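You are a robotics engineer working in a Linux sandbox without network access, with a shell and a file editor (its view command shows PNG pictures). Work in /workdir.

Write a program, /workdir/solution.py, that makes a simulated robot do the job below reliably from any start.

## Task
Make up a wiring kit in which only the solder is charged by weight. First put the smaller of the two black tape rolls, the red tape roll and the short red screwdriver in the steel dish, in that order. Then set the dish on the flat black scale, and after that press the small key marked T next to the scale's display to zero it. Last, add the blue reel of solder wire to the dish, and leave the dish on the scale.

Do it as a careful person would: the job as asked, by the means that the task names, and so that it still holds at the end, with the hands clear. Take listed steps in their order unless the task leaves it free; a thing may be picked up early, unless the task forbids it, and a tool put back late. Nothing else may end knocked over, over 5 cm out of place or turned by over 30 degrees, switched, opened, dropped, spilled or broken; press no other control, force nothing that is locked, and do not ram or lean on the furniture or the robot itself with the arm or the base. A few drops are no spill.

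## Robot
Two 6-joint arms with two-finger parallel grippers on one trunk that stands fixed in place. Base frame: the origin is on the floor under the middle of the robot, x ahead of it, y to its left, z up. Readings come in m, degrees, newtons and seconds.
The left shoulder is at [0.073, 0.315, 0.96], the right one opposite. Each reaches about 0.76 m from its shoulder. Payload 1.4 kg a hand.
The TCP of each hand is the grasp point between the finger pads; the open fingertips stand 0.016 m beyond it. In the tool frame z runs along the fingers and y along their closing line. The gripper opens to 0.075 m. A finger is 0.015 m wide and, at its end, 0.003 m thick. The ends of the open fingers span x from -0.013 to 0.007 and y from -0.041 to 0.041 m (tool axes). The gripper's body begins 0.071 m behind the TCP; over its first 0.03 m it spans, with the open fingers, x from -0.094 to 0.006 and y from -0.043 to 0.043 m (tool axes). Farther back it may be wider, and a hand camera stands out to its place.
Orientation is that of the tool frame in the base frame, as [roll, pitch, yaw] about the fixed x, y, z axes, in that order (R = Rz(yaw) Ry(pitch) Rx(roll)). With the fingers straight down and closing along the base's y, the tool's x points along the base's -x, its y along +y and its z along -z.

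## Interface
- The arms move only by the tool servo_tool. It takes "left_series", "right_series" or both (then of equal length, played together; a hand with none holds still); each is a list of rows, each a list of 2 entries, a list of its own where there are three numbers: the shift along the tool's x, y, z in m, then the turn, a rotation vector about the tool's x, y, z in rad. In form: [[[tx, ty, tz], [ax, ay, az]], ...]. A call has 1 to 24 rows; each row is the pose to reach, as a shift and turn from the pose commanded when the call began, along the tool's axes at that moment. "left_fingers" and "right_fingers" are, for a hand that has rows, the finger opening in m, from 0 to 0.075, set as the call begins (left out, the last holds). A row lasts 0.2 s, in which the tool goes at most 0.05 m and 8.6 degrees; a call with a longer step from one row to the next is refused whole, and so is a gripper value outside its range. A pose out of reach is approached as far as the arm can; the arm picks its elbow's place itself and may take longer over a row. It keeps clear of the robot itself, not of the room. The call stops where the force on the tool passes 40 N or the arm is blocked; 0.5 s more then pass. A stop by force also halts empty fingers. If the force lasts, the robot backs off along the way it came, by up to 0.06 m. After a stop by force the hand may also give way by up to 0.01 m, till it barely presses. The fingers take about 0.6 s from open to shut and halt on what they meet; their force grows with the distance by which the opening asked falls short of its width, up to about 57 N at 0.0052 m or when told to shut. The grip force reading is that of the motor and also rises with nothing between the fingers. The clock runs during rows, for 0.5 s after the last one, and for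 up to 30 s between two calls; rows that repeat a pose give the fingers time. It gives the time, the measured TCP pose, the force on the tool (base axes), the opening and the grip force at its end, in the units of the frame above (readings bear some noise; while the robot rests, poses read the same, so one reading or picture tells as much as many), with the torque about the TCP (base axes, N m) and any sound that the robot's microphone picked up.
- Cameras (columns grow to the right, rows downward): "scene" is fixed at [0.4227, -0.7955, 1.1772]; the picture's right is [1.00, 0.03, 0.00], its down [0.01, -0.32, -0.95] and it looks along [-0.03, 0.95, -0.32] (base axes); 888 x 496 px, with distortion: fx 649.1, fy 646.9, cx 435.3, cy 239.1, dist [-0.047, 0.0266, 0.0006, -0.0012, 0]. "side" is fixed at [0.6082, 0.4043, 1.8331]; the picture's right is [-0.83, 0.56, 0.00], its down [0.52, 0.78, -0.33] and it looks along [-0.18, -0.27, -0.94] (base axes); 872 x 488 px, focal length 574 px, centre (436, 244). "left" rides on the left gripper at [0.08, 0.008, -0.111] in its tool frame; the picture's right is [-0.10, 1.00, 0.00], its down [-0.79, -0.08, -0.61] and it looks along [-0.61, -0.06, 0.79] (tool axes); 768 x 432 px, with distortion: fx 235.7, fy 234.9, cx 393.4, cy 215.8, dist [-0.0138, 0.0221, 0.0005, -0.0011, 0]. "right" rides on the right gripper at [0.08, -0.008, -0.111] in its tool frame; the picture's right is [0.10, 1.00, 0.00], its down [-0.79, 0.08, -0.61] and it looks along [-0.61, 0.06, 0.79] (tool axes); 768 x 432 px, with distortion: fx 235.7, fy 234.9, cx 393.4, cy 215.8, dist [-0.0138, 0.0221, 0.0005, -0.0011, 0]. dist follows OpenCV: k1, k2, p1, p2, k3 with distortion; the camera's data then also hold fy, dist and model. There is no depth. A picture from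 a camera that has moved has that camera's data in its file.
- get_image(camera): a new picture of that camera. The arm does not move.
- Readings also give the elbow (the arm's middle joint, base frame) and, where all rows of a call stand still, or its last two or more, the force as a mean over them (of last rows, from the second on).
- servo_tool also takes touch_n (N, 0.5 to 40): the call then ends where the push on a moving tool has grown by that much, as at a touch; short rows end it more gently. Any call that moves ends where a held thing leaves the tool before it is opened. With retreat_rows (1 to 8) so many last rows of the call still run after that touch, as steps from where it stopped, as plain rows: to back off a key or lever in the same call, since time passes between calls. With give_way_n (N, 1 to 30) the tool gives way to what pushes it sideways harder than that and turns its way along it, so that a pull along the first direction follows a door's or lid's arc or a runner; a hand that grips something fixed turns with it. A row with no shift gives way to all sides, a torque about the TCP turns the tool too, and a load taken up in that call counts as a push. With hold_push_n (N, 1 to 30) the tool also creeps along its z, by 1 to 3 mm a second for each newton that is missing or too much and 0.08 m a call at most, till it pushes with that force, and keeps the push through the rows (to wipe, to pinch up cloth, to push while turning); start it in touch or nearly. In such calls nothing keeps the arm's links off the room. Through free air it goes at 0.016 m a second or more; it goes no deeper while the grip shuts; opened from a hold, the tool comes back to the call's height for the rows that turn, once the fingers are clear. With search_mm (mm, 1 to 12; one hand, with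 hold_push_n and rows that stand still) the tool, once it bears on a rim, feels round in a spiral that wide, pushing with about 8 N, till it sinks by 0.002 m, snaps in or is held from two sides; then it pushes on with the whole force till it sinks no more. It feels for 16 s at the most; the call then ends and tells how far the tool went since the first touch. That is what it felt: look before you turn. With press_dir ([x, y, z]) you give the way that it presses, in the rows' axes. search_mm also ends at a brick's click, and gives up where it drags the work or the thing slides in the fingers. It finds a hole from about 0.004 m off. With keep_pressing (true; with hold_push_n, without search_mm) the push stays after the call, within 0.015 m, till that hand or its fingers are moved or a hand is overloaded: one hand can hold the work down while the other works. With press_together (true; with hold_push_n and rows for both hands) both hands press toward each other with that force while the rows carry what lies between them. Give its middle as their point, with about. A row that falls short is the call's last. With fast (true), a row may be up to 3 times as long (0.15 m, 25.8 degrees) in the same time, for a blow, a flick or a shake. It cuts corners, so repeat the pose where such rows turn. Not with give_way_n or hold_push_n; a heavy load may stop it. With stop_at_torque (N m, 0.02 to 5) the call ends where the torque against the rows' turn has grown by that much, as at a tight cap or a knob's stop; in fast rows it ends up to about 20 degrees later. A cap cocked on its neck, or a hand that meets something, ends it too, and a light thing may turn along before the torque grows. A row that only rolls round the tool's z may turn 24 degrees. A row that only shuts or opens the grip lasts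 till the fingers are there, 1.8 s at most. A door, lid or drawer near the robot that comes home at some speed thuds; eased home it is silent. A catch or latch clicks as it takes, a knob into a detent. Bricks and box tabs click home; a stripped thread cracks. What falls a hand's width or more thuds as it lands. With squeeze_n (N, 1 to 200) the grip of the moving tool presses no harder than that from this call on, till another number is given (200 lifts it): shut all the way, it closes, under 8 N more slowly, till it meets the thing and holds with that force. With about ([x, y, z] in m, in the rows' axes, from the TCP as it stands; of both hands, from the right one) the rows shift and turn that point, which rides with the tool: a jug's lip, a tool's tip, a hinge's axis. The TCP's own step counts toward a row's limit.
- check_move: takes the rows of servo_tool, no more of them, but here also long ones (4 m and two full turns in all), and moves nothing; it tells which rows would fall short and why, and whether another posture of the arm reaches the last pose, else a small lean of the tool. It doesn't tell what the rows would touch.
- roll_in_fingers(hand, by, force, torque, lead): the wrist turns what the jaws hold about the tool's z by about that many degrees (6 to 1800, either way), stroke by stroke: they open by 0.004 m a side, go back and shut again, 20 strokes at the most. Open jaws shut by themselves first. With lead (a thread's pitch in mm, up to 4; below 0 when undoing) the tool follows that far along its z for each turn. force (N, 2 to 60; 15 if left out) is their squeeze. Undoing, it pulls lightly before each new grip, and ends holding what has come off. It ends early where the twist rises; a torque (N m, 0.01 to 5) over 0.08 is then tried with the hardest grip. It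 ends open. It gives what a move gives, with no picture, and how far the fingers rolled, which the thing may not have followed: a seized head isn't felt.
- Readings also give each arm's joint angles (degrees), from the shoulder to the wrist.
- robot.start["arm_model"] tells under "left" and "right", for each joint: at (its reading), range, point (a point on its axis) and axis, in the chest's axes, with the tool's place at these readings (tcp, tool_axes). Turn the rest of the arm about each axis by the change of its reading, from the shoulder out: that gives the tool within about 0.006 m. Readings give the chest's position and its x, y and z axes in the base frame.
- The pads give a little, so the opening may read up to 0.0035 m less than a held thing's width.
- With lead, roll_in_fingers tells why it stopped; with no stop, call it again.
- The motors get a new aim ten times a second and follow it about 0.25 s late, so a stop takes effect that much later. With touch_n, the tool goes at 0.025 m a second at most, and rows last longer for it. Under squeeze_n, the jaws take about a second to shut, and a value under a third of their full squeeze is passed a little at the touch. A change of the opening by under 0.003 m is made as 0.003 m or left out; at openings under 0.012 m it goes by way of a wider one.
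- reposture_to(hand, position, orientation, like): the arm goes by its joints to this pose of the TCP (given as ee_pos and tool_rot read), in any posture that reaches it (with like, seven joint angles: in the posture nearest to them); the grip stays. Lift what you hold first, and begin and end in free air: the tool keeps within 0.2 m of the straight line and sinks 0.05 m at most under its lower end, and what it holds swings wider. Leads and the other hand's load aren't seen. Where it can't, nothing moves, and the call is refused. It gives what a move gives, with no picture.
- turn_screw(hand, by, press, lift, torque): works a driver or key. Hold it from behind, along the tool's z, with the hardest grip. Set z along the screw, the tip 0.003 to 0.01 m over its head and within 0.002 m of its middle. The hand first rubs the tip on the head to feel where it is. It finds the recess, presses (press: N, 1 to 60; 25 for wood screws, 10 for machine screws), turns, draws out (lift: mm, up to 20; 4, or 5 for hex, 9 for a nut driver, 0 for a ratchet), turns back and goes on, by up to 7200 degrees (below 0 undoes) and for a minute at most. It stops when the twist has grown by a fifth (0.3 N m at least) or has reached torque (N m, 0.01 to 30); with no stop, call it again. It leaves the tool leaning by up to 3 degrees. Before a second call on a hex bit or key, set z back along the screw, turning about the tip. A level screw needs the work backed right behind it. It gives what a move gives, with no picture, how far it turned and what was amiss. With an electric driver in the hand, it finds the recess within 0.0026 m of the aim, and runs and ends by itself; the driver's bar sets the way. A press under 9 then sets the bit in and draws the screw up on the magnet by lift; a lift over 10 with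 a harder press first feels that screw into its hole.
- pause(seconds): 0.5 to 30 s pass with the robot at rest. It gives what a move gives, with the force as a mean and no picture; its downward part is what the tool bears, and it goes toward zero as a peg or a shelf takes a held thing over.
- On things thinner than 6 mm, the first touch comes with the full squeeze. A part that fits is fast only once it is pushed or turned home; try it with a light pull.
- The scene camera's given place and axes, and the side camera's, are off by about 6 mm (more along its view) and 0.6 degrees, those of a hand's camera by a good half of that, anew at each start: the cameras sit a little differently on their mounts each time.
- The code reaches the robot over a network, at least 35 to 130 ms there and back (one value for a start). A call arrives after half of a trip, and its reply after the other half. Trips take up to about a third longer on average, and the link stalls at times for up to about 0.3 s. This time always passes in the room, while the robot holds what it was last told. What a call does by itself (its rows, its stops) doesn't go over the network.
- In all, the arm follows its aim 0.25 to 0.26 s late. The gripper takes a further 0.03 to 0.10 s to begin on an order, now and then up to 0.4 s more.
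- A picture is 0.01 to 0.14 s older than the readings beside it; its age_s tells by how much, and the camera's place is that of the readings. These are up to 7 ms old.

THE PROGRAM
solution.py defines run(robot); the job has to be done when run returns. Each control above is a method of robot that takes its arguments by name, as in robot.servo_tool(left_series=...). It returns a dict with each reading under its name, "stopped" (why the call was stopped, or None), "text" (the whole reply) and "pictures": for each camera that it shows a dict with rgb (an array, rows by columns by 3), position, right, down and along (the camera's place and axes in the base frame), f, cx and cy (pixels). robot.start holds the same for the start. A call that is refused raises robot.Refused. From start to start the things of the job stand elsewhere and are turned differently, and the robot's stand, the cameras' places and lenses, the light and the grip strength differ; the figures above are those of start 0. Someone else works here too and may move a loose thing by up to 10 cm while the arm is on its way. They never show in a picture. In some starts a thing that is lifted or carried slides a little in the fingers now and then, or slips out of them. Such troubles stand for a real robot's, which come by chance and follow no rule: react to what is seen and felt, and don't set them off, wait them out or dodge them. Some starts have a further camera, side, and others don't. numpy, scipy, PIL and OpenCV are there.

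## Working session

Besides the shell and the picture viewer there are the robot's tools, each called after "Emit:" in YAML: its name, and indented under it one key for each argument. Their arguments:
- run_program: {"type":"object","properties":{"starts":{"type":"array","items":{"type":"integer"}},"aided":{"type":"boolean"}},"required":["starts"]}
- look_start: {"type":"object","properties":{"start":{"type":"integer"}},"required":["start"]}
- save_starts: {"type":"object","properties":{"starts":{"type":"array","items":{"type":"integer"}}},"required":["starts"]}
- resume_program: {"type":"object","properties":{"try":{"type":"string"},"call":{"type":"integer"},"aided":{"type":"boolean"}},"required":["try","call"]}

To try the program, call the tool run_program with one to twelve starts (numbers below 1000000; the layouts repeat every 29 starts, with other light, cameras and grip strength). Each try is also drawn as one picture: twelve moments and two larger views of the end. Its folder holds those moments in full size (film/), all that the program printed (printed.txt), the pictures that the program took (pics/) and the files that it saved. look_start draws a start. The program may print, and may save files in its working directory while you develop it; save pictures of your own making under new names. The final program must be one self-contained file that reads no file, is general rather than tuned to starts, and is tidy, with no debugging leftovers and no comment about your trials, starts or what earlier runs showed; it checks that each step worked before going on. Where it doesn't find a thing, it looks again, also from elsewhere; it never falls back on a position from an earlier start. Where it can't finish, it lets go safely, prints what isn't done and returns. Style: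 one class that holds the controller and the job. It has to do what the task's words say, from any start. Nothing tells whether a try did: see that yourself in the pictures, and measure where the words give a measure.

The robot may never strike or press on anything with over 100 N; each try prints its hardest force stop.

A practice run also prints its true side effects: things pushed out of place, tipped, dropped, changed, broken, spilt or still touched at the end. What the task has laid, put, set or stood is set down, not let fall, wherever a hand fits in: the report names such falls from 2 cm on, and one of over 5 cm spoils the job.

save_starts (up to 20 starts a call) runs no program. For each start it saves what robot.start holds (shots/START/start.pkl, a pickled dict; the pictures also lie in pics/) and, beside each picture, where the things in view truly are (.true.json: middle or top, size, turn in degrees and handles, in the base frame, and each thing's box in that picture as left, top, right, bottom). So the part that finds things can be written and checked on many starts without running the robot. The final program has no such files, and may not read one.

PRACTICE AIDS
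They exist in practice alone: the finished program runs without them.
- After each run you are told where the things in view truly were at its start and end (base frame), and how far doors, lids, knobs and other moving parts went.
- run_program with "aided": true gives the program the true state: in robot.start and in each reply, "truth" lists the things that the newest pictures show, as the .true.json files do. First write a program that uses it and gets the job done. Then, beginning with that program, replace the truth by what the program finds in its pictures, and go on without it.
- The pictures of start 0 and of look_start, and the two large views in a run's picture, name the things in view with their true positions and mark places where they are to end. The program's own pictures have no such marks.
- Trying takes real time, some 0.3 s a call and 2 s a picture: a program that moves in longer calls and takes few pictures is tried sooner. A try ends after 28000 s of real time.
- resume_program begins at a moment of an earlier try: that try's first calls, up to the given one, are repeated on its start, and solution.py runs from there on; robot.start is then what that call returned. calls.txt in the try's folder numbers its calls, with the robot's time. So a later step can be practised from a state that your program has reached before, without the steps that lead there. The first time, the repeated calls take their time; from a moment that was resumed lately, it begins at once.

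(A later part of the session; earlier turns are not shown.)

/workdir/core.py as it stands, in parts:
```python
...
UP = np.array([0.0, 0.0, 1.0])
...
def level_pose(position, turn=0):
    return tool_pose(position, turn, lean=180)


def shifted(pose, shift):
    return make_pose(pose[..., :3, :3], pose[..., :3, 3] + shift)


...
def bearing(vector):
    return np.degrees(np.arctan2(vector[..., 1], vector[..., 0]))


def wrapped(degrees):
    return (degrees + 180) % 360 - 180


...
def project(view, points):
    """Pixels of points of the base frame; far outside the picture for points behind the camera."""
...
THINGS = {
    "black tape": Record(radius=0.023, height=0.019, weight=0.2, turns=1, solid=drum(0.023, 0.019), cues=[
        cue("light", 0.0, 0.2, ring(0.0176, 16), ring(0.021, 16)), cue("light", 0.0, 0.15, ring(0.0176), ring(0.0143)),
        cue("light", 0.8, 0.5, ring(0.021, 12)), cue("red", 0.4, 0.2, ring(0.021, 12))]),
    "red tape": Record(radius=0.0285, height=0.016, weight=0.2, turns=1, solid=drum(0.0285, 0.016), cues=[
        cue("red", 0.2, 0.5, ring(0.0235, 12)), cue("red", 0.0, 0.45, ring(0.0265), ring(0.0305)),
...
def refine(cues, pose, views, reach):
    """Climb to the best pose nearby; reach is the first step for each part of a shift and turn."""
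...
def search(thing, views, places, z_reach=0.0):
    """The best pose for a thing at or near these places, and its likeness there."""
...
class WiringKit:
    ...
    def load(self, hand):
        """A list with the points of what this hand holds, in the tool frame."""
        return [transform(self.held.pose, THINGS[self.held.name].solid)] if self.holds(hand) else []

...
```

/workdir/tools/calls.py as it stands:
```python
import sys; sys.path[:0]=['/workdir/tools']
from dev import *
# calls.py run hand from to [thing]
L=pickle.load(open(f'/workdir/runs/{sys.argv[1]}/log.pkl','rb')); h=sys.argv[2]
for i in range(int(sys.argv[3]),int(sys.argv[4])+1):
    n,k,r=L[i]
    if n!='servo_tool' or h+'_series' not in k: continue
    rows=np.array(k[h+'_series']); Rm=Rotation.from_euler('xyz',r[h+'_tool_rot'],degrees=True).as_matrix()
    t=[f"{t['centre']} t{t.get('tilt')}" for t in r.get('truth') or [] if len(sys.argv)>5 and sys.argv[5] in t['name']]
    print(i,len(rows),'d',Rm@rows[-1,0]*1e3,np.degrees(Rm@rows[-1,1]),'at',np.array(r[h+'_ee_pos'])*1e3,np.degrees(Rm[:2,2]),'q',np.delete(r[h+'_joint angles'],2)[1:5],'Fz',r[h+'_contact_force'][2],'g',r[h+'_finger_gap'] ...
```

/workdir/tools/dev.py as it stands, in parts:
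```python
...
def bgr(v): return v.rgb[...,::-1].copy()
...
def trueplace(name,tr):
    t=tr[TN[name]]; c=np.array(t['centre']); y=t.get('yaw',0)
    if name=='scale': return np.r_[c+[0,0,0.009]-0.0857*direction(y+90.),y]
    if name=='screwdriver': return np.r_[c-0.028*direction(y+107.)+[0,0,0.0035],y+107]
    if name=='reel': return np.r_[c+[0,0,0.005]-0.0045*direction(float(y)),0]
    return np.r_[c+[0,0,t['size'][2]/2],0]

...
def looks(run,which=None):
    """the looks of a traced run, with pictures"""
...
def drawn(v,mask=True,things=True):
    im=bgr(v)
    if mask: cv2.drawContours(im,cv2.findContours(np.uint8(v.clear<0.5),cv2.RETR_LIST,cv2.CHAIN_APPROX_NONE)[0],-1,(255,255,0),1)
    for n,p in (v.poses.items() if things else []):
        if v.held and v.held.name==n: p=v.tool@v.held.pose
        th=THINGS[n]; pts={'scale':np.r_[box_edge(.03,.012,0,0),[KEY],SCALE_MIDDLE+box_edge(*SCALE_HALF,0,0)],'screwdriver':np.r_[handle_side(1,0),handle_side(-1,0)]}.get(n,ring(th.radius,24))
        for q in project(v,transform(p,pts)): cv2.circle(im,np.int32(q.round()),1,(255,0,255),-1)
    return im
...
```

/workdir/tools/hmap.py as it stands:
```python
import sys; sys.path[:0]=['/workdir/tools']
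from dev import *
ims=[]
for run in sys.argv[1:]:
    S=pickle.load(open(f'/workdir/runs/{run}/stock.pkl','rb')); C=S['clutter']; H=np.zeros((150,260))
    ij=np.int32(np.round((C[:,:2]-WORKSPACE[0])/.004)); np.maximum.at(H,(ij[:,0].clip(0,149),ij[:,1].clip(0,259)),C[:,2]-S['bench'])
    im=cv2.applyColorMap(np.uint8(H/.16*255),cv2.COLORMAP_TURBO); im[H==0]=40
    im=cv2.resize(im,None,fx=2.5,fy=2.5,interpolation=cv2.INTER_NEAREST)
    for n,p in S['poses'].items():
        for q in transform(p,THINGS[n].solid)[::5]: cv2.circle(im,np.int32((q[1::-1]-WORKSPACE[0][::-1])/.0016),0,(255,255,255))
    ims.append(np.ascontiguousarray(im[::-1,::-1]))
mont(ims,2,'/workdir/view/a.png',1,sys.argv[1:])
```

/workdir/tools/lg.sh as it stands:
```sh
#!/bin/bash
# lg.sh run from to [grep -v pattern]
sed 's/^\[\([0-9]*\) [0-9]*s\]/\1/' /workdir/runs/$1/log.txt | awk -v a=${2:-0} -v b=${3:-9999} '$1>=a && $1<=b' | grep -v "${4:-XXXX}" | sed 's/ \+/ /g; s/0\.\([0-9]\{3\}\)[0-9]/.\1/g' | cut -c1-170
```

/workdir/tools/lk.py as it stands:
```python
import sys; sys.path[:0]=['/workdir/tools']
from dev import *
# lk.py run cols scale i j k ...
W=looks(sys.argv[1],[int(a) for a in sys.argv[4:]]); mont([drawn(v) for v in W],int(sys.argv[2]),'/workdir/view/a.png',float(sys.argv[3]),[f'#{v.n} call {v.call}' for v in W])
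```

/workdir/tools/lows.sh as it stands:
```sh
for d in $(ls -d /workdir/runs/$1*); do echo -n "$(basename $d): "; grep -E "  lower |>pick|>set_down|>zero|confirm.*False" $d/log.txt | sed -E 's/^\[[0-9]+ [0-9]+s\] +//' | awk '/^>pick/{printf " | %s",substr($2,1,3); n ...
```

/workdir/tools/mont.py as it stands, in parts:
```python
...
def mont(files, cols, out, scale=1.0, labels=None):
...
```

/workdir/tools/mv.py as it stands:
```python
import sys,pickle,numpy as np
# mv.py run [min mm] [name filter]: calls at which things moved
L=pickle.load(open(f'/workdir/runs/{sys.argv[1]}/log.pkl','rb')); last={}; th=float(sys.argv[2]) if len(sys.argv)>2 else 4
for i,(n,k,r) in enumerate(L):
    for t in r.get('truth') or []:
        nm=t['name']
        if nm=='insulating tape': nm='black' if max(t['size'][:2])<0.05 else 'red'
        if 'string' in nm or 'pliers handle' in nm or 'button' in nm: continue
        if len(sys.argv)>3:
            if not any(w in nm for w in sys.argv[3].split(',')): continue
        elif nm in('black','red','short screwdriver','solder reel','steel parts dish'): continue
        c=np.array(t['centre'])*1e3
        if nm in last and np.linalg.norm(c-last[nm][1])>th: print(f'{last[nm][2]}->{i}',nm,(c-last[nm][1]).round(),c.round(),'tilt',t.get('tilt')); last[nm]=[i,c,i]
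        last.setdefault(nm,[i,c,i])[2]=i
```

```bash
cd /workdir && bash tools/lg.sh 018_start73 75 125 'fingers\|travel\|viewpoint' | cut -c1-140; python3 tools/mv.py 018_start73 3 red | head -24
```

```text
75 settle left (.486,.297,.814 h40 lean8 tilt0) .003 -> [0.1 0.1 1. ] n=1 lag=[-2.5 0.1 -5.7] F=[1.2, 1.4, 1.8]
76 look left -> #4 s4 q3=82 res=[ 0.3 0.6 0.1 0. -0. -0. ]
76 refine red tape [.488,.300,.765 y0 t0,0] 0.88 shift [-0.2 0.4 0. ]
76 confirm red tape -> True 
77 settle left (.486,.298,.797 h40 lean8 tilt0) .002 .020 -> [-0.3 -0.6 -0.9] n=1 lag=[-3.1 -0.5 -6.5] F=[0.6, 0.5, 1.2]
80 settle left (.486,.298,.781 h40 lean8 tilt0) .002 .020 -> [-0.2 0.1 1.4] n=3 lag=[ 1.7 -0.4 -0.4] F=[-6.8, 0.4, 0.1]
82 settle left (.486,.298,.769 h40 lean8 tilt0) -> [-0.5 -1.2 0.1] n=2 lag=[-3.9 -2.1 -6.4] F=[-7.1, -1.0, 2.1]
82 lower left (.486,.298,.769 h40 lean8 tilt0) .020 -> -.000 
86 >approach dish 
86 plan_release <(36, 4, 4)> -> left (.356,.357,.789 h100 lean8 tilt-0) .070 
88 settle left (.356,.357,.834 h100 lean8 tilt-0) .003 -> [-48. -12. -14.4] n=0 lag=[-48.9 -11.8 -16.9] F=[5.4, 0.9, 0.0]
89 look left -> #5 s3 q3=119 res=[ 3.1 -0.9 2.5 0. -0.4 -0.1]
89 refine dish [.361,.328,.795 y0 t1,-3] 0.65 shift [ 0.6 -0.9 0. ]
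89 confirm dish -> True 
89 >set_down left (.356,.357,.789 h100 lean8 tilt-0) .070
89 settle left (.356,.357,.815 h100 lean8 tilt-0) .002 .012 -> [-50.3 -11.1 -35.8] n=0 lag=[-48.9 -11.8 -16.9] F=[5.4, 0.9, 0.0]
89 settle left (.356,.357,.799 h100 lean8 tilt-0) .002 .012 -> [-50.3 -11.1 -51.8] n=0 lag=[-48.9 -11.8 -16.9] F=[5.4, 0.9, 0.0]
89 settle left (.356,.357,.787 h100 lean8 tilt-0) -> [-50.3 -11.1 -63.8] n=0 lag=[-48.9 -11.8 -16.9] F=[5.4, 0.9, 0.0]
89 lower left (.356,.357,.787 h100 lean8 tilt-0) .012 -> .063 
89 set_down RAISED the red tape meets something on its way down
89 put_in_dish RAISED the red tape meets something on its way down
89 PRINT Mishap: the red tape meets something on its way down
89 >recover 
89 >put_in_dish red tape
89 >pick red tape 
89 >approach dish 
89 plan_release <(36, 4, 4)> -> left (.355,.364,.789 h-80 lean8 tilt-0) .071 
94 settle left (.355,.364,.834 h-80 lean8 tilt-0) .003 -> [-8.2 -1.6 -0.7] n=1 lag=[-19.7 -5. -6.3] F=[1.2, -0.2, 1.1]
95 look left -> #6 s3 q3=121 res=[ 1.1 0.9 0.8 0. -0.1 0.1]
95 refine dish [.359,.329,.795 y0 t1,-3] 0.62 shift [-1.1 0.2 0. ]
95 confirm dish -> True 
95 >set_down left (.354,.364,.789 h-80 lean8 tilt-0) .071
95 settle left (.354,.364,.815 h-80 lean8 tilt-0) .002 .012 -> [ -6.9 -3.1 -17.9] n=0 lag=[-19.7 -5. -6.3] F=[1.2, -0.2, 1.1]
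96 settle left (.354,.364,.799 h-80 lean8 tilt-0) .002 .012 -> [-5.8 -1.1 -5.4] n=1 lag=[-26. -6.1 -11.4] F=[1.5, 1.0, 4.4]
96 settle left (.354,.364,.787 h-80 lean8 tilt-0) -> [ -5.8 -1.1 -17.4] n=0 lag=[-26. -6.1 -11.4] F=[1.5, 1.0, 4.4]
96 lower left (.354,.364,.787 h-80 lean8 tilt-0) .012 -> .017 
100 >inspect_dish left <1>
100 >find left dish
102 look left -> #7 s9 q3=131 res=[-0.3 -0.6 -0.4 -0. 0.1 -0.1]
102 search dish [.359,.331,.795 y0 t0,0] 0.61 views 1
104 look left -> #8 s5 q3=117 res=[-1. -1. -0.1 -0.1 0.1 -0.1]
104 search dish [.359,.331,.795 y0 t0,0] 0.61 views 2
104 find left dish -> <2> [.359,.331,.795 y0 t1,-3]
104 search black tape [.399,.314,.784 y0 t0,0] 0.69 views 2
104 search red tape [.364,.354,.798 y0 t0,0] 0.76 views 2
104 >put_in_dish screwdriver
104 >pick screwdriver 
104 >approach screwdriver 
104 plan_grasp screwdriver -> left (.634,.307,.773 h5 lean27 tilt5) .047 
108 settle left (.634,.311,.818 h5 lean27 tilt5) .003 -> [-1.3 -0.7 -2.8] n=1 lag=[-1.2 -1.9 -8.4] F=[-12.7, 0.0, 0.0]
109 look left -> #9 s3 q3=48 res=[ 1.2 2.1 1. 0.1 -0.1 0.1]
109 refine screwdriver [.637,.307,.763 y10 t0,0] 0.49 shift [0.4 1.5 0. ]
109 confirm screwdriver -> True 
110 settle left (.634,.311,.801 h5 lean27 tilt5) .002 .020 -> [ 0.2 -0.2 0.4] n=1 lag=[-1.6 -2.1 -7.7] F=[4.8, 0.3, 1.8]
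111 settle left (.635,.309,.785 h5 lean27 tilt5) .002 .020 -> [1.3 0. 0.2] n=1 lag=[-0.6 -2. -7.3] F=[5.1, 0.5, -0.5]
114 settle left (.635,.308,.773 h5 lean27 tilt5) -> [-4.1 -0.2 -3.6] n=3 lag=[-13.2 -2.9 -20.3] F=[-13.5, -0.5, 4.0]
114 lower left (.635,.308,.773 h5 lean27 tilt5) .020 -> .003 
118 >approach dish 
118 plan_release <(6, 4, 4)> -> left (.363,.356,.825 h-46 lean28 tilt5) .036 
121 settle left (.363,.356,.870 h-46 lean28 tilt5) .003 -> [-0.2 -0.1 0.5] n=1 lag=[ 3.8 -0.9 0.9] F=[-6.9, -0.8, -1.1]
122 look left -> #10 s1 q3=119 res=[-0.5 0.7 -1. 0.1 0.1 0. ]
122 refine dish [.360,.329,.795 y0 t1,-3] 0.67 shift [ 0.6 -2.4 0. ]
122 confirm dish -> True 
122 >set_down left (.364,.355,.825 h-46 lean28 tilt5) .036
124 settle left (.364,.355,.851 h-46 lean28 tilt5) .002 .012 -> [0.1 0.1 1.2] n=2 lag=[-0.7 -2.2 -2.3] F=[0.3, 1.5, 0.0]
125 settle left (.364,.355,.835 h-46 lean28 tilt5) .002 .012 -> [ 0.3 -0.2 -0.6] n=1 lag=[-0.6 -2.5 -2.8] F=[0.7, -0.4, 1.2]
82->83 red [ 3. -1.  0.] [505. 294. 768.] tilt 0
85->86 red [-7. -1. 38.] [498. 293. 806.] tilt 1
86->87 red [-44.  35.  56.] [454. 328. 862.] tilt 2
87->88 red [-29.  40. -15.] [425. 368. 847.] tilt 13
89->90 red [-2. -5. 14.] [423. 363. 861.] tilt 13
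90->91 red [-30.  -3.  -2.] [393. 360. 859.] tilt 7
91->92 red [-21.   7.  -3.] [372. 367. 856.] tilt 3
92->93 red [  5.  -3. -23.] [377. 364. 833.] tilt 3
93->94 red [-2. -3. -5.] [375. 361. 828.] tilt 3
95->96 red [  0.  -1. -28.] [375. 360. 800.] tilt 3
97->98 red [ 6. -5. -6.] [381. 355. 794.] tilt 22
98->99 red [-1. -5.  1.] [380. 350. 795.] tilt 12
144->145 red [ 3. -3. -1.] [383. 347. 794.] tilt 15
145->146 red [-1.  3. 44.] [382. 350. 838.] tilt 17
146->147 red [-16.   9. -68.] [366. 359. 770.] tilt 176
```

```bash
cd /workdir && python3 tools/calls.py 018_start73 left 85 100 | cut -c1-200; python3 tools/mv.py 018_start73 3 neck,large,iron,dish | head -20; python3 - <<'EOF'
import pickle
L=pickle.load(open('/workdir/runs/018_start73/log.pkl','rb'))
print(L[88][2]['text'][:600]); print(L[88][2]['left_joint angles'], L[88][2]['left_ft_torque'],L[94][2]['left_joint angles'], L[94][2]['left_ft_torque'])
print(L[0][2]['arm_model']['left']['range'])
EOF
python3 tools/lk.py 018_start73 2 0.85 5 6
```

```text
85 1 d [0. 0. 0.] [0. 0. 0.] at [499.2 293.5 778. ] [9.3 4.4] q [46.6 85.2 38.7 94.3] Fz 2.7 g 0.0591  
86 9 d [ 1.4  0.9 57. ] [ 0.3 -0.8  0.1] at [494.6 293.4 817. ] [8.4 4.4] q [42.7 82.6 46.2 94.3] Fz -3.6 g 0.0588  
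87 18 d [-70.2   2.8  46.3] [-2.7  0.9 28.6] at [448.8 328.3 873.1] [7.3 6.8] q [26.6 95.4 49.9 95.9] Fz -0.3 g 0.0588  
88 18 d [-64.6 -10.6 -50.5] [-6.9 -1.9 30.6] at [417.3 367.3 857.9] [12.9 10.5] q [ 13.6 119.   32.   97.1] Fz 0.0 g 0.0591  
90 24 d [ 13.4 -12.4  32. ] [  5.8  -5.8 -27.3] at [415.8 362.4 873.2] [16.8  8.9] q [ 12.3 116.6  32.2  94.8] Fz -2.4 g 0.0588  
91 24 d [-19.8  34.1   1.6] [ 12.7   8.3 -55.8] at [386.6 363.8 870.2] [16.8  2.7] q [ 11.9 116.5  34.3  89.3] Fz -3.4 g 0.0588  
92 24 d [9.4 6.7 0.9] [  6.9   1.7 -57.4] at [371.1 371.4 867.2] [10.6 -3.9] q [ 11.8 117.2  41.1  84.4] Fz -1.6 g 0.0588  
93 24 d [ 12.6 -14.6 -28.4] [  1.7  -1.7 -36.9] at [379.6 366.4 844. ] [ 7.1 -7.5] q [ 13.9 120.5  39.6  81.5] Fz 1.8 g 0.0585  
94 3 d [-11.   -3.4  -5.8] [-0.6  2.7 -0.7] at [376.6 364.4 839.1] [ 6.1 -7.9] q [ 14.4 121.   39.5  81.3] Fz 1.1 g 0.0585  
96 5 d [ -4.2  -2.6 -34.4] [-0.3  1.5  0.1] at [376.  362.3 810.3] [ 6.  -7.9] q [ 18.2 123.9  33.   81.3] Fz 4.4 g 0.0585  
97 8 d [24.   5.8 14.4] [ 1.1 -5.9 -0. ] at [379.4 363.4 811.3] [ 6.7 -7.8] q [ 18.1 123.8  32.5  81.3] Fz 0.1 g 0.0585  
98 1 d [0. 0. 0.] [0. 0. 0.] at [380.  363.5 811.9] [ 6.8 -7.7] q [ 18.1 123.8  32.4  81.4] Fz 0.4 g 0.0714  
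99 9 d [ 0.8  0.4 51.9] [ 0.3 -0.9  0. ] at [372.9 363.2 856.7] [ 5.9 -7.5] q [ 11.8 119.8  43.5  81.6] Fz -1.8 g 0.0714  
100 1 d [0. 0. 0.] [0. 0. 0.] at [373.7 363.2 857.2] [ 5.9 -7.5] q [ 11.8 119.6  43.6  81.7] Fz -2.0 g 0.075  
82->83 soldering iron [ 3.  1. -1.] [512. 196. 836.] tilt 8
85->86 soldering iron [3. 1. 0.] [515. 197. 836.] tilt 8
87->88 large screwdriver [-7. 10.  0.] [634. 458. 773.] tilt 86
87->88 soldering iron [ 3.  1. -1.] [518. 198. 835.] tilt 8
89->90 soldering iron [4. 3. 0.] [522. 201. 835.] tilt 8
144->145 steel parts dish [ 4. -1.  0.] [378. 326. 783.] tilt 3
145->146 steel parts dish [-7.  0. 43.] [371. 326. 826.] tilt 2
146->147 steel parts dish [-18. -89. 106.] [353. 237. 932.] tilt 2
147->148 steel parts dish [  51. -271.    8.] [404. -34. 940.] tilt 2
148->149 steel parts dish [  32. -123.  -85.] [ 436. -157.  855.] tilt 3
149->150 steel parts dish [ 3. -5.  0.] [ 439. -162.  855.] tilt 3
150->151 steel parts dish [ -3.   4. -11.] [ 436. -158.  844.] tilt 3
152->153 steel parts dish [  1.  -2. -12.] [ 437. -160.  832.] tilt 3
153->154 steel parts dish [ 0. -1. -6.] [ 437. -161.  826.] tilt 3
159->160 steel parts dish [ 0.  0. -8.] [ 437. -161.  818.] tilt 2
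161->162 steel parts dish [-1.  1. -3.] [ 436. -160.  815.] tilt 2
162->163 steel parts dish [ 2. -3. -9.] [ 438. -163.  806.] tilt 2
163->164 steel parts dish [-1.  1. -4.] [ 437. -162.  802.] tilt 2
165->166 steel parts dish [ 0.  2. -3.] [ 437. -160.  799.] tilt 0
46->187 guitar neck [-20.  22.   0.] [509. 582. 781.] tilt 0
time_s: 189.4
left_ee_pos: [0.4173, 0.3673, 0.8579]
left_tool_rot: [-165.3, 8.5, -80.2]
left_contact_force: [5.4, 0.9, 0.0]
left_ft_torque: [-0.03, -0.16, -0.18]
left_finger_gap: 0.0591
left_gripper_force: 47.9
left_joint angles: [-14.3, 13.6, 0.0, 119.0, 32.0, 97.1, 83.5]
left_elbow: [0.1389, 0.3201, 1.217]
right_ee_pos: [0.2412, -0.4702, 0.9989]
right_tool_rot: [-179.8, -0.1, 150.2]
right_contact_force: [1.2, 0.2, 0.8]
right_ft_torque: [0.01, -0.01, -0.02]
right_finger_gap: 0.075
right_gripper_force: 0.1
right_joint angles: [-41.1, 4.4, 0.0, 95.8, 79.9, 90.2, -11.3]
right_elbow: [0.09, -0.32
[-14.3, 13.6, 0.0, 119.0, 32.0, 97.1, 83.5] [-0.03, -0.16, -0.18] [-8.3, 14.4, 0.0, 121.0, 39.5, 81.3, -91.0] [0.02, -0.05, 0.12]
[[-148.0, 173.0], [-88.0, 118.0], [0.0, 0.0], [2.0, 175.0], [-88.0, 88.0], [2.0, 178.0], [-118.0, 118.0]]
```

View /workdir/view/a.png

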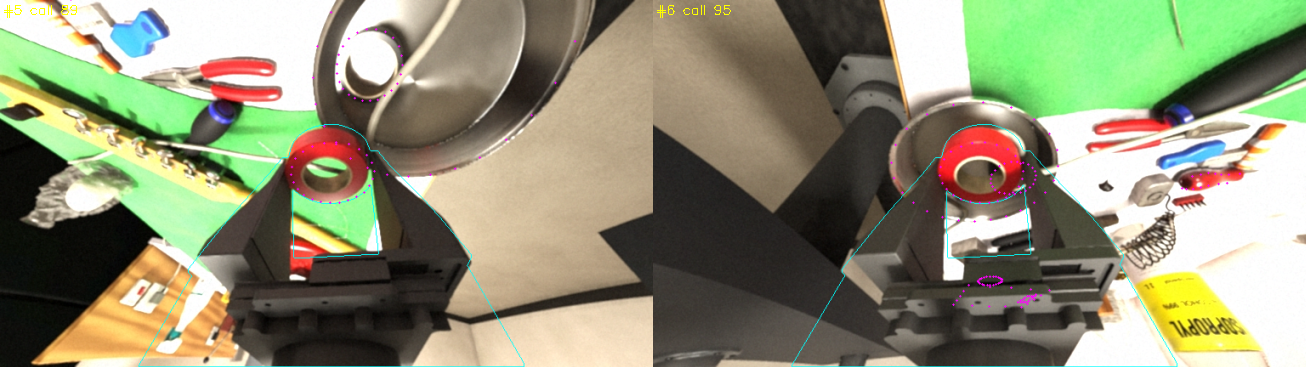

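```bash
cd /workdir && cat > /tmp/t4.py <<'EOF'
import sys; sys.path[:0]=['/workdir/tools']
from dev import *
ims=[];lab=[]
for run in ['018_start73','018_start84']:
    for i in (0,4):
        v=looks(run,[i])[0]; ims.append(drawn(v,False,False)); lab.append(f'{run} {i}')
mont(ims,2,'/workdir/view/a.png',0.9,lab)
EOF
python3 /tmp/t4.py; for d in runs/018* runs/015*; do echo -n "$(basename $d) "; grep -E "plan_grasp (black|red)" $d/log.txt | head -2 | sed -E 's/.*(h-?[0-9]+ lean-?[0-9]+).*/\1/' | tr '\n' ' '; grep -E "fingers left 0 " $d/log.txt | head -3 | sed -E 's/.*gap ([0-9.]+).*/\1/' | tr '\n' ' '; echo; done
```

```text
018_start47 h30 lean8 0.0447 
018_start60 
018_start62 h-70 lean8 h-60 lean16 0.0441 0.0558 0.0252 
018_start66 h40 lean0 h-60 lean32 0.0435 0.0558 0.0249 
018_start68 h40 lean8 h-70 lean32 0.0435 0.0551 0.0248 
018_start69 h-60 lean16 h-60 lean24 0.0445 0.0559 0.0251 
018_start71 h30 lean8 h-60 lean16 0.0445 0.056 0.0248 
018_start72 h-60 lean24 h-60 lean32 0.0446 0.0558 0.0245 
018_start73 h-60 lean8 h40 lean8 0.0444 0.0591 0.0243 
018_start77 h40 lean8 h-60 lean32 0.044 0.0558 0.0254 
018_start83 h40 lean8 h-70 lean32 0.0439 0.0549 0.024 
018_start84 h-70 lean8 h40 lean8 0.0438 0.0587 0.0246 
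015_start0 h40 lean8 h110 lean8 0.0437 0.0554 0.0236 
015_start3 h-60 lean8 h-60 lean16 0.0444 0.056 0.0241 
015_start34 h50 lean0 h-60 lean32 0.0437 0.0558 0.0238 
015_start35 h30 lean8 h-60 lean24 0.0445 0.0559 0.0247 
015_start41 h-70 lean8 h-60 lean16 0.044 0.0557 0.0249 
015_start46 h-70 lean8 h-60 lean16 0.0439 0.0558 0.0245 
015_start47 h40 lean8 h-60 lean16 0.0438 0.0559 0.0242 
015_start52 h-60 lean8 h-60 lean16 0.0447 0.0543 0.0255 
```

View /workdir/view/a.png

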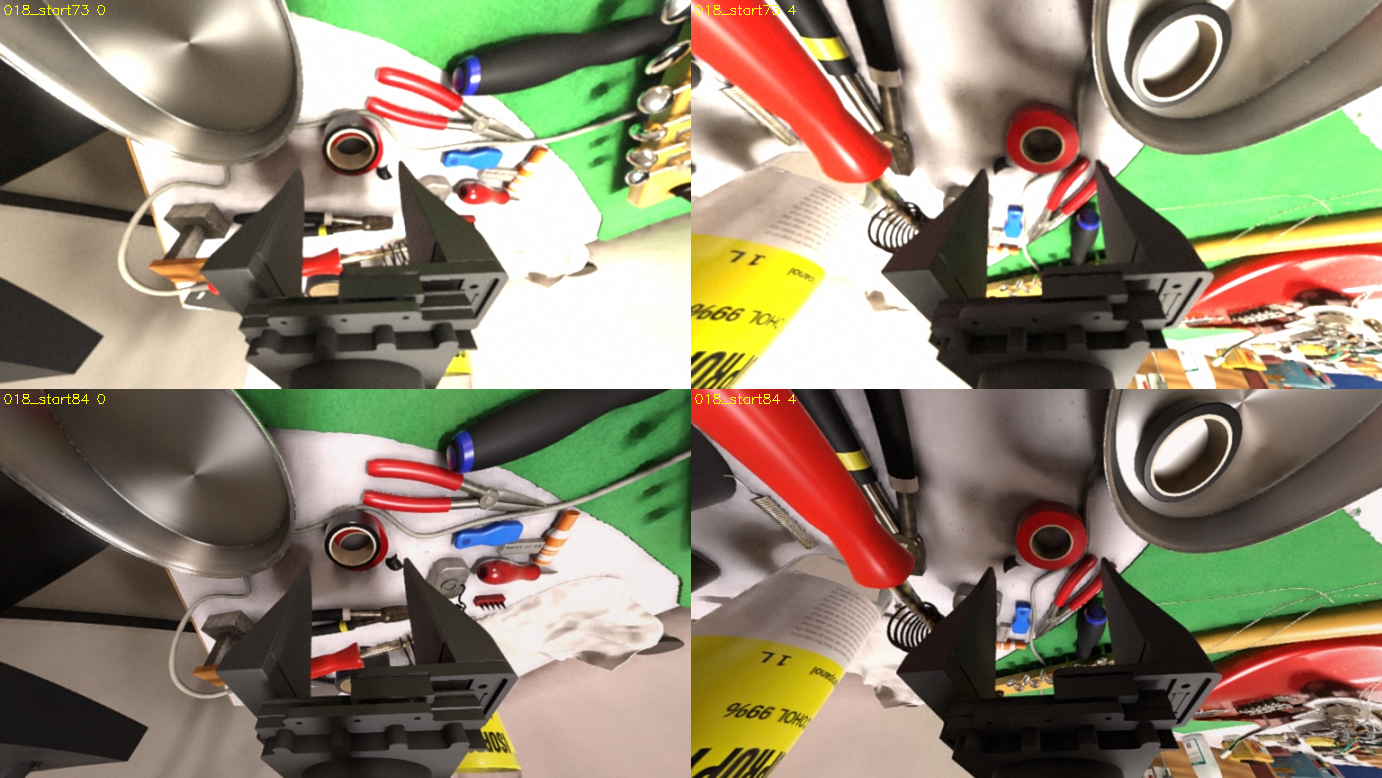

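```bash
cd /workdir && bash tools/lg.sh 018_start71 205 260 'travel\|viewpoint\|look' | cut -c1-150 | head -50; python3 tools/mv.py 018_start71 2 reel | tail -14
```

```text
206 fingers right .072 -> gap .071 0.0
207 settle right (.421,-.027,.820 h-20 lean8 tilt0) .003 -> [-1.2 -0.8 -1. ] n=1 lag=[-1.3 0. -4.9] F=[-3.5, -2.7, 0.4]
208 refine reel [.424,-.029,.783 y-6 t0,0] 0.76 shift [-0.3 -0.8 0. ]
208 confirm reel -> True 
212 settle right (.421,-.027,.803 h-20 lean8 tilt-0) .002 .020 -> [0.8 1. 0.9] n=4 lag=[ 0.6 0.3 -1.4] F=[-2.6, -2.3, 0.3]
214 settle right (.421,-.027,.787 h-20 lean8 tilt-0) .002 .020 -> [0. 0.5 0.4] n=2 lag=[-2.5 -1.1 -5.7] F=[-0.5, -0.5, 0.0]
218 settle right (.421,-.027,.775 h-20 lean8 tilt-0) -> [-0.7 0.3 -1.4] n=4 lag=[ -4.9 -0.7 -12.6] F=[-4.3, -2.8, 3.8]
218 lower right (.421,-.027,.775 h-20 lean8 tilt-0) .020 -> .001 
219 fingers right .055 -> gap .055 1.6
220 fingers right .051 -> gap .051 1.6
221 fingers right 0 -> gap .050 54.9
222 >approach dish 
222 plan_release <(36, 4, 4)> -> right (.457,-.196,.829 h-94 lean8 tilt0) .062 
225 settle right (.457,-.196,.874 h-94 lean8 tilt0) .003 -> [-0.7 0.5 0.5] n=1 lag=[ 1.9 -0.9 7.2] F=[5.5, 1.2, -1.6]
226 refine dish [.434,-.221,.818 y-40 t-1,-2] 0.57 shift [-2.9 2.2 0. ]
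226 confirm dish -> True 
226 >set_down right (.455,-.195,.829 h-94 lean8 tilt0) .062
229 settle right (.455,-.195,.855 h-94 lean8 tilt0) .002 .012 -> [1. 0.8 1.7] n=3 lag=[ 2.9 -0.6 1.6] F=[-4.7, -1.3, -1.5]
231 settle right (.455,-.195,.839 h-94 lean8 tilt0) .002 .012 -> [-3. -0. -7.6] n=2 lag=[ -3.4 -0.9 -14.2] F=[1.7, 0.9, 7.7]
231 settle right (.455,-.195,.827 h-94 lean8 tilt0) -> [ -3. -0. -19.6] n=0 lag=[ -3.4 -0.9 -14.2] F=[1.7, 0.9, 7.7]
231 lower right (.455,-.195,.827 h-94 lean8 tilt0) .012 -> .019 
233 fingers right .062 -> gap .062 0.2
235 fingers right .075 -> gap 0.075 0.1
235 >inspect_dish right <1>
235 >find right dish
237 search dish [.438,-.219,.818 y0 t0,0] 0.65 views 1
240 search dish [.437,-.221,.818 y0 t0,0] 0.64 views 2
240 find right dish -> <2> [.437,-.221,.818 y-40 t-1,-2]
240 search black tape [.447,-.253,.808 y0 t0,0] 0.75 views 2
240 search red tape [.476,-.216,.821 y0 t0,0] 0.43 views 2
240 search screwdriver [.451,-.191,.819 y-85 t0,0] 0.75 views 2
240 search reel [.481,-.226,.833 y-138 t0,0] 0.29 views 2
240 >find right reel
242 search reel [.509,-.232,.784 y-81 t0,0] 0.21 views 1
244 search reel [.488,-.229,.800 y-60 t0,0] 0.33 views 2
246 search reel [.657,-.222,.817 y-153 t0,0] 0.43 views 3
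249 search reel [.677,-.218,.784 y-144 t0,0] 0.46 views 4
251 search reel [.677,-.218,.784 y-144 t0,0] 0.46 views 5
251 find RAISED the reel is not to be seen
251 inspect_dish RAISED the reel is not to be seen
251 put_in_dish RAISED the reel is not to be seen
251 PRINT Mishap: the reel is not to be seen
251 >recover 
252 fingers right .085 -> gap 0.075 0.1
253 PRINT The wiring kit is made up.
218->219 solder reel [-1. -2.  0.] [432. -26. 783.] tilt 0
221->222 solder reel [-5. -3. 39.] [427. -29. 822.] tilt 1
222->223 solder reel [ 21. -67.  56.] [448. -96. 878.] tilt 2
223->224 solder reel [ 13. -99.  -1.] [ 461. -195.  877.] tilt 1
224->225 solder reel [ 2. -3.  3.] [ 463. -198.  880.] tilt 2
226->227 solder reel [ -2.  -1. -14.] [ 461. -199.  866.] tilt 2
228->229 solder reel [-1.  0. -6.] [ 460. -199.  860.] tilt 1
229->230 solder reel [ 4.  1. -5.] [ 464. -198.  855.] tilt 2
232->233 solder reel [ 5.  1. -2.] [ 469. -197.  853.] tilt 14
233->234 solder reel [ 27. -31. -39.] [ 496. -228.  814.] tilt 134
```

```bash
cd /workdir && for s in 77 83; do bash tools/lg.sh 018_start$s 203 260 'travel\|viewpoint\|look\|settle\|search\|refine\|RAISED' | cut -c1-130 | sed -n '1,36p' | grep -v '>'; python3 tools/mv.py 018_start$s 3 reel | head -6; done
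```

```text
214 PRINT Mishap: the right arm was stopped: stopped in row 7 (right hand): the held thing left the tool; the commanded pose is no
254 PRINT The wiring kit is made up.
212->213 solder reel [-5. -4. 38.] [416.  27. 821.] tilt 1
213->214 solder reel [ -9.  -9. -38.] [407.  18. 783.] tilt 0
237->238 solder reel [-3. -3. 39.] [404.  15. 822.] tilt 0
238->239 solder reel [  60. -168.   47.] [ 464. -153.  869.] tilt 1
239->240 solder reel [-3. -1. -6.] [ 461. -154.  863.] tilt 1
241->242 solder reel [  1.   0. -18.] [ 462. -154.  845.] tilt 1
215 PRINT Mishap: the right arm was stopped: stopped in row 2 (right hand): the held thing left the tool; the commanded pose is no
213->214 solder reel [-4. -3. 36.] [483.  18. 819.] tilt 1
214->215 solder reel [  7.   2. -36.] [490.  20. 783.] tilt 0
233->234 solder reel [-4. -1. 33.] [486.  19. 816.] tilt 2
234->235 solder reel [ -23. -104.   66.] [463. -85. 882.] tilt 4
235->236 solder reel [ -9. -81. -23.] [ 454. -166.  859.] tilt 1
236->237 solder reel [4. 0. 2.] [ 458. -166.  861.] tilt 1
```

```bash
cd /workdir && for s in 71 72 83 62 66 68 69 77; do echo "== $s"; awk '/>move_dish/{on=1} on&&/>inspect_dish/{p=1} p&&/search (black|red|screw)|find .* dish ->/{print} />zero_scale/{exit}' runs/018_start$s/log.txt | sed 's/^\[[0-9]* [0-9]*s\] *//; s/0\.\([0-9]\{3\}\)[0-9]/.\1/g; s/ t0,0//; s/views 2//; s/search //' | tr '\n' ' '; echo; python3 - $s <<'EOF'
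import sys; sys.path[:0]=['/workdir/tools']
import pickle,numpy as np,re
s=sys.argv[1]; log=open(f'/workdir/runs/018_start{s}/log.txt').read().splitlines()
c=[int(l[1:].split()[0]) for l in log if '>zero_scale' in l][0]
Ls=[l for l in pickle.load(open(f'/workdir/runs/018_start{s}/looks.pkl','rb')) if l['call']<=c][-1]; T=Ls['truth']
D=np.array(T['steel parts dish']['centre']); P=Ls['poses']
print('   true rel', *[(np.array(T[n]['centre'])-D)[:2].round(3)*1e3 for n in('black tape','red tape')],' est', *[(P[n]-P['dish'])[:2,3].round(3)*1e3 for n in('black tape','red tape','screwdriver')])
EOF
done; python3 - <<'EOF'
import sys; sys.path[:0]=['/workdir/tools']
from dev import *
ims=[]
for s,i in ((71,-6),(71,-3),(72,-1),(83,-1)):
    n=len(pickle.load(open(f'/workdir/runs/018_start{s}/looks.pkl','rb'))); v=looks(f'018_start{s}',[n+i])[0]
    c=np.int32(project(v,v.poses['dish'][None,:3,3])[0]); im=cv2.copyMakeBorder(bgr(v),200,200,200,200,0); ims.append(im[c[1]+50:c[1]+350,c[0]+50:c[0]+350])
mont(ims,4,'/workdir/view/a.png',1.1,['71','71','72','83'])
EOF
```

```text
== 71
find left dish -> <2> [.438,-.222,.818 y-40 t-1,-2] black tape [.451,-.254,.808 y0] 0.75  red tape [.456,-.197,.807 y0] 0.38  screwdriver [.456,-.172,.805 y-130] 0.65  
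   true rel [ 13. -32.] [17. 25.]  est [ 16. -32.] [19. 24.] [20. 28.]
== 72
find left dish -> <2> [.488,-.178,.814 y-40 t-2,-2] black tape [.502,-.213,.804 y0] 0.60  red tape [.520,-.186,.817 y0] 0.38  screwdriver [.517,-.136,.802 y-81] 0.67  
   true rel [ 13. -35.] [18. 22.]  est [ 17. -34.] [18. 23.] [14. 38.]
== 83
find left dish -> <2> [.470,-.132,.824 y-40 t-1,-2] black tape [.488,-.166,.815 y0] 0.74  red tape [.482,-.115,.813 y0] 0.49  screwdriver [.489,-.114,.825 y-84] 0.65  
   true rel [ 16. -35.] [10. 17.]  est [ 21. -32.] [15. 26.] [17. 27.]
== 62
find left dish -> <2> [.477,-.194,.818 y-0 t-0,-2] black tape [.509,-.197,.809 y0] 0.68  red tape [.470,-.164,.807 y0] 0.43  screwdriver [.464,-.172,.819 y-22] 0.74  
   true rel [31. -1.] [-9. 30.]  est [ 30. -12.] [-1. 31.] [-17.  34.]
== 66
find right dish -> <2> [.417,-.247,.824 y-10 t-1,-2] black tape [.448,-.269,.815 y0] 0.87  red tape [.452,-.229,.827 y0] 0.42  screwdriver [.434,-.220,.811 y85] 0.64  
   true rel [ 31. -21.] [ 0. 30.]  est [ 31. -21.] [ 2. 30.] [-12.  34.]
== 68
find left dish -> <2> [.489,-.171,.830 y-50 t-2,-2] black tape [.502,-.200,.821 y0] 0.72  red tape [.504,-.144,.819 y0] 0.41  screwdriver [.507,-.141,.831 y119] 0.63  
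   true rel [ 15. -30.] [15. 28.]  est [ 14. -33.] [18. 27.] [17. 29.]
== 69
find left dish -> <2> [.511,-.168,.823 y-40 t-1,-1] black tape [.526,-.199,.813 y0] 0.76  red tape [.529,-.149,.811 y0] 0.40  screwdriver [.541,-.148,.823 y-109] 0.67  
   true rel [ 14. -31.] [19. 19.]  est [ 17. -31.] [21. 21.] [23. 25.]
== 77
find left dish -> <2> [.497,-.137,.817 y-40 t-1,-2] black tape [.512,-.168,.808 y0] 0.74  red tape [.535,-.133,.820 y0] 0.36  screwdriver [.506,-.110,.818 y-71] 0.66  
   true rel [ 15. -31.] [20. 22.]  est [ 21. -30.] [19. 25.] [24. 15.]
```

View /workdir/view/a.png

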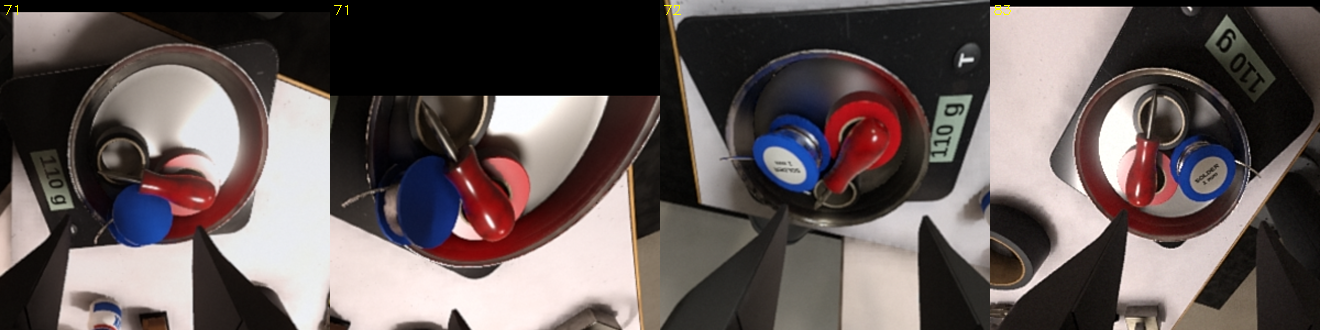

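```bash
cd /workdir && cat > /tmp/t5.py <<'EOF'
import sys; sys.path[:0]=['/workdir/tools']
from dev import *
import re
data=[]
for d in sorted(glob.glob('/workdir/runs/01[58]*')):
    if not os.path.exists(d+'/looks.pkl'): continue
    run=os.path.basename(d); log=open(d+'/log.txt').read().splitlines(); cur=None; k=0
    Ls=pickle.load(open(d+'/looks.pkl','rb'))
    for l in log:
        if '>inspect_dish' in l: cur=[]
        elif cur is not None and ' look ' in l: cur.append(int(l.split('#')[1].split()[0]))
        elif cur is not None and re.search(r'find \w+ dish ->',l):
            m=re.search(r'\[([-\d.]+),([-\d.]+),([-\d.]+) y',l); data.append((run,k,cur,np.array(m.groups(),float))); cur=None; k+=1
pickle.dump(data,open('/tmp/insp.pkl','wb'))
def rel(T,n): return (np.array(T[n]['centre'])-T['steel parts dish']['centre'])
rows={}
for run,k,idx,dp in data:
    if k not in (1,2,3) or run[9:] in('0','73','84'): continue
    V=looks(run,idx); P=V[0].poses; T=V[-1].truth; sh=dp-P['dish'][:3,3]
    out=f'{run[9:]:>3} {k} '
    for n in ('black tape','red tape','screwdriver'):
        e=shifted(P[n],sh)
        if n=='screwdriver' and k==1:
            r,b=P['red tape'][:3,3],P['black tape'][:3,3]; e=level_pose(r+sh+.013*UP,bearing(b-r))
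        p,s=refine(THINGS[n].cues,e,V,[.003,.003,0,0,0,.12*(n=='screwdriver')])
        if n=='screwdriver':
            t=trueplace(n,T); tr=t[:3]-T['steel parts dish']['centre']
            out+=f'| drv {s:.2f} '+(f'e{norm((p[:3,3]-dp-tr)[:2])*1e3:.0f} y{wrapped(bearing(p[:3,0])-t[3]):.0f}' if k>1 else 'ABSENT')
        else: out+=f'| {n[:3]} {s:.2f} e{norm((p[:3,3]-dp-rel(T,n))[:2])*1e3:.0f} '
    rows.setdefault(run,[]).append(out[4:] if k>1 else out)
for r in rows.values(): print(' #'.join(r))
EOF
python3 /tmp/t5.py
```

```text
  3 1 | bla 0.80 e1 | red 0.71 e0 | drv 0.22 ABSENT #2 | bla 0.75 e2 | red 0.40 e1 | drv 0.66 e12 y-17 #3 | bla 0.66 e1 | red 0.45 e1 | drv 0.49 e7 y-24
 34 1 | bla 0.96 e0 | red 0.90 e0 | drv 0.20 ABSENT #2 | bla 0.85 e1 | red 0.43 e2 | drv 0.76 e11 y-17 #3 | bla 0.53 e7 | red 0.47 e2 | drv 0.70 e13 y-20
 35 1 | bla 0.92 e1 | red 0.73 e1 | drv 0.20 ABSENT #2 | bla 0.80 e1 | red 0.43 e1 | drv 0.82 e9 y-17 #3 | bla 0.43 e20 | red 0.33 e9 | drv 0.46 e62 y-138
 41 1 | bla 0.86 e2 | red 0.79 e1 | drv 0.22 ABSENT #2 | bla 0.74 e2 | red 0.45 e0 | drv 0.54 e11 y-21 #3 | bla 0.72 e0 | red 0.39 e6 | drv 0.50 e3 y16
 46 1 | bla 0.86 e1 | red 0.81 e2 | drv 0.23 ABSENT #2 | bla 0.75 e2 | red 0.42 e2 | drv 0.67 e10 y-14 #3 | bla 0.57 e8 | red 0.38 e3 | drv 0.48 e17 y-29
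 47 1 | bla 0.91 e1 | red 0.71 e1 | drv 0.20 ABSENT #2 | bla 0.68 e2 | red 0.41 e1 | drv 0.66 e10 y-15 #3 | bla 0.72 e1 | red 0.40 e2 | drv 0.53 e9 y7
 52 1 | bla 0.82 e1 | red 0.81 e1 | drv 0.27 ABSENT #2 | bla 0.72 e1 | red 0.49 e1 | drv 0.57 e11 y-17 #3 | bla 0.77 e1 | red 0.34 e2 | drv 0.64 e12 y108
 62 1 | bla 0.75 e2 | red 0.80 e2 | drv 0.22 ABSENT #2 | bla 0.66 e2 | red 0.46 e4 | drv 0.54 e14 y-24 #3 | bla 0.68 e2 | red 0.43 e2 | drv 0.57 e11 y85
 66 1 | bla 0.85 e2 | red 0.80 e1 | drv 0.20 ABSENT #2 | bla 0.78 e1 | red 0.36 e5 | drv 0.67 e11 y-17 #3 | bla 0.88 e1 | red 0.34 e4 | drv 0.54 e13 y99
 68 1 | bla 0.72 e1 | red 0.77 e2 | drv 0.20 ABSENT #2 | bla 0.80 e2 | red 0.36 e3 | drv 0.80 e7 y-15 #3 | bla 0.72 e2 | red 0.43 e3 | drv 0.62 e14 y-29
 69 1 | bla 0.95 e0 | red 0.81 e0 | drv 0.21 ABSENT #2 | bla 0.75 e0 | red 0.36 e2 | drv 0.69 e12 y-18 #3 | bla 0.76 e1 | red 0.35 e2 | drv 0.57 e11 y-22
 71 1 | bla 0.82 e1 | red 0.76 e1 | drv 0.26 ABSENT #2 | bla 0.84 e1 | red 0.44 e1 | drv 0.74 e12 y-20 #3 | bla 0.76 e0 | red 0.39 e1 | drv 0.64 e14 y-26
 72 1 | bla 0.77 e1 | red 0.77 e2 | drv 0.25 ABSENT #2 | bla 0.75 e0 | red 0.39 e2 | drv 0.67 e7 y-9 #3 | bla 0.60 e1 | red 0.33 e4 | drv 0.60 e11 y100
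 77 1 | bla 0.93 e1 | red 0.78 e1 | drv 0.22 ABSENT #2 | bla 0.79 e1 | red 0.47 e1 | drv 0.60 e12 y-6 #3 | bla 0.73 e0 | red 0.34 e1 | drv 0.53 e13 y-21
 83 1 | bla 0.93 e1 | red 0.82 e2 | drv 0.20 ABSENT #2 | bla 0.74 e1 | red 0.35 e4 | drv 0.66 e52 y-116 #3 | bla 0.74 e2 | red 0.32 e8 | drv 0.65 e11 y-21
```

```bash
cd /workdir && bash tools/lows.sh 018 | cut -c1-170 | sed 's/018_start//'; for s in 62 83 77; do echo == $s; python3 tools/mv.py 018_start$s 3 iron,rest,bottle,flux,pliers,large | head -8; done; grep -h "plan_grasp screw" runs/018*/log.txt | sed -E 's/.*left //' | cut -c1-48 | paste - - -
```

```text
47:  | bla 1 > 0
60: 
62:  | bla -0 > -1 | red 2 > 0 | scr 13 | scr !scr 5 > 5 | dis !dis -0 > 3 | key !sca 1 | ree 1 > 0
66:  | bla 0 > 1 | red 1 > 2 | scr !scr 5 > 4 | dis -0 > 0 | key -1 | ree 0 > 0
68:  | bla -1 > 1 | red 1 > 2 | scr 3 > 4 | dis !dis !dis -0 > 5 | key -0 | ree 0 > -0
69:  | bla -1 > 1 | red 1 > 10 | scr 4 > 5 | dis -1 > 3 | key -0 | ree -1 > 0
71:  | bla -1 > 1 | red 1 > 1 | scr 2 > 7 | dis -0 > 10 | key -1 | ree 1 > 20
72:  | bla 0 > 2 | red -0 > 1 | scr 4 > 5 | dis -1 > 1 | key -1 | ree -0 !dis > 15
73:  | bla 0 > 1 | red -0 > 64 | red > 17 | scr 4 > 1 | dis -1 > 1 | key -1 | ree 0 > 2
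77:  | bla -0 > 2 | red 1 > 2 | scr 3 > 5 | dis -0 > 3 | key 0 | ree -0 | ree 1 > 0
83:  | bla -1 > 2 | red 1 > 2 | scr 1 > 6 | dis 1 > 4 | key 0 | ree 0 | ree 1 > 17
84:  | bla -0 > 0 | red -1 > 65 | red > 19 | scr 4 > 1 | dis -1 > 15 | dis -0 > 2 | key -0 | ree !ree | ree !ree | ree !ree | ree !ree | ree 18 | ree 16 | ree !r
== 62
91->92 soldering iron [ 3.  1. -1.] [562. 146. 836.] tilt 8
131->132 iron stand [-1. -3.  1.] [643. 202. 808.] tilt 4
115->138 soldering iron [ 7.  3. -1.] [569. 149. 835.] tilt 8
== 83
92->93 soldering iron [ 3.  1. -1.] [562. 196. 836.] tilt 8
120->121 iron stand [-4. -1.  0.] [640. 254. 807.] tilt 4
123->124 iron stand [3. 2. 0.] [643. 256. 807.] tilt 0
124->125 iron stand [-3. -1.  0.] [640. 255. 807.] tilt 4
129->130 iron stand [-4.  1.  0.] [636. 256. 807.] tilt 3
131->132 iron stand [-4.  3.  0.] [632. 259. 807.] tilt 1
133->134 iron stand [-4.  2.  0.] [628. 261. 807.] tilt 1
113->135 soldering iron [-1. 10. -2.] [561. 206. 834.] tilt 9
== 77
90->91 soldering iron [ 3.  1. -1.] [562. 196. 836.] tilt 8
115->131 soldering iron [3. 1. 0.] [565. 197. 836.] tilt 8
(0.7103,0.2221,0.7823 h0 lean45 tilt4) 0.0470 	(0.7110,0.2216,0.7848 h10 lean42 tilt9) 0.0470 	(0.7121,0.2217,0.7844 h10 lean45 tilt8) 0.0470 
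(0.6532,0.2311,0.7835 h7 lean33 tilt5) 0.0470 	(0.6536,0.2307,0.7835 h7 lean33 tilt5) 0.0470 	(0.7013,0.2927,0.7908 h13 lean39 tilt9) 0.0470 
(0.6966,0.2577,0.7841 h14 lean39 tilt9) 0.0470 	(0.6977,0.2447,0.7795 h13 lean39 tilt9) 0.0470 	(0.6885,0.2690,0.7764 h10 lean36 tilt10) 0.0470 
(0.6349,0.3071,0.7734 h5 lean27 tilt5) 0.0470 	(0.6858,0.3139,0.7784 h13 lean36 tilt10) 0.0470 	(0.6745,0.3157,0.7822 h4 lean36 tilt-5) 0.0470 
(0.6938,0.2525,0.7786 h8 lean39 tilt9) 0.0470 		
```

```bash
cd /workdir && python3 tools/hmap.py 018_start83 018_start62 018_start68 018_start72 && python3 - <<'EOF'
import sys; sys.path[:0]=['/workdir/tools']
from dev import *
import re
ims=[]
for s in (83,62):
    log=open(f'/workdir/runs/018_start{s}/log.txt').read().splitlines()
    for l in log:
        if ' look ' in l: last=int(l.split('#')[1].split()[0])
        if 'confirm screw' in l: break
    ims.append(drawn(looks(f'018_start{s}',[last])[0],False))
mont(ims,2,'/workdir/view/b.png',.85,['83','62'])
a,b=cv2.imread('/workdir/view/a.png'),cv2.imread('/workdir/view/b.png'); w=min(a.shape[1],b.shape[1]); cv2.imwrite('/workdir/view/a.png',np.r_[a[:,:w],b[:,:w]])
EOF
```

```text
(no output)
```

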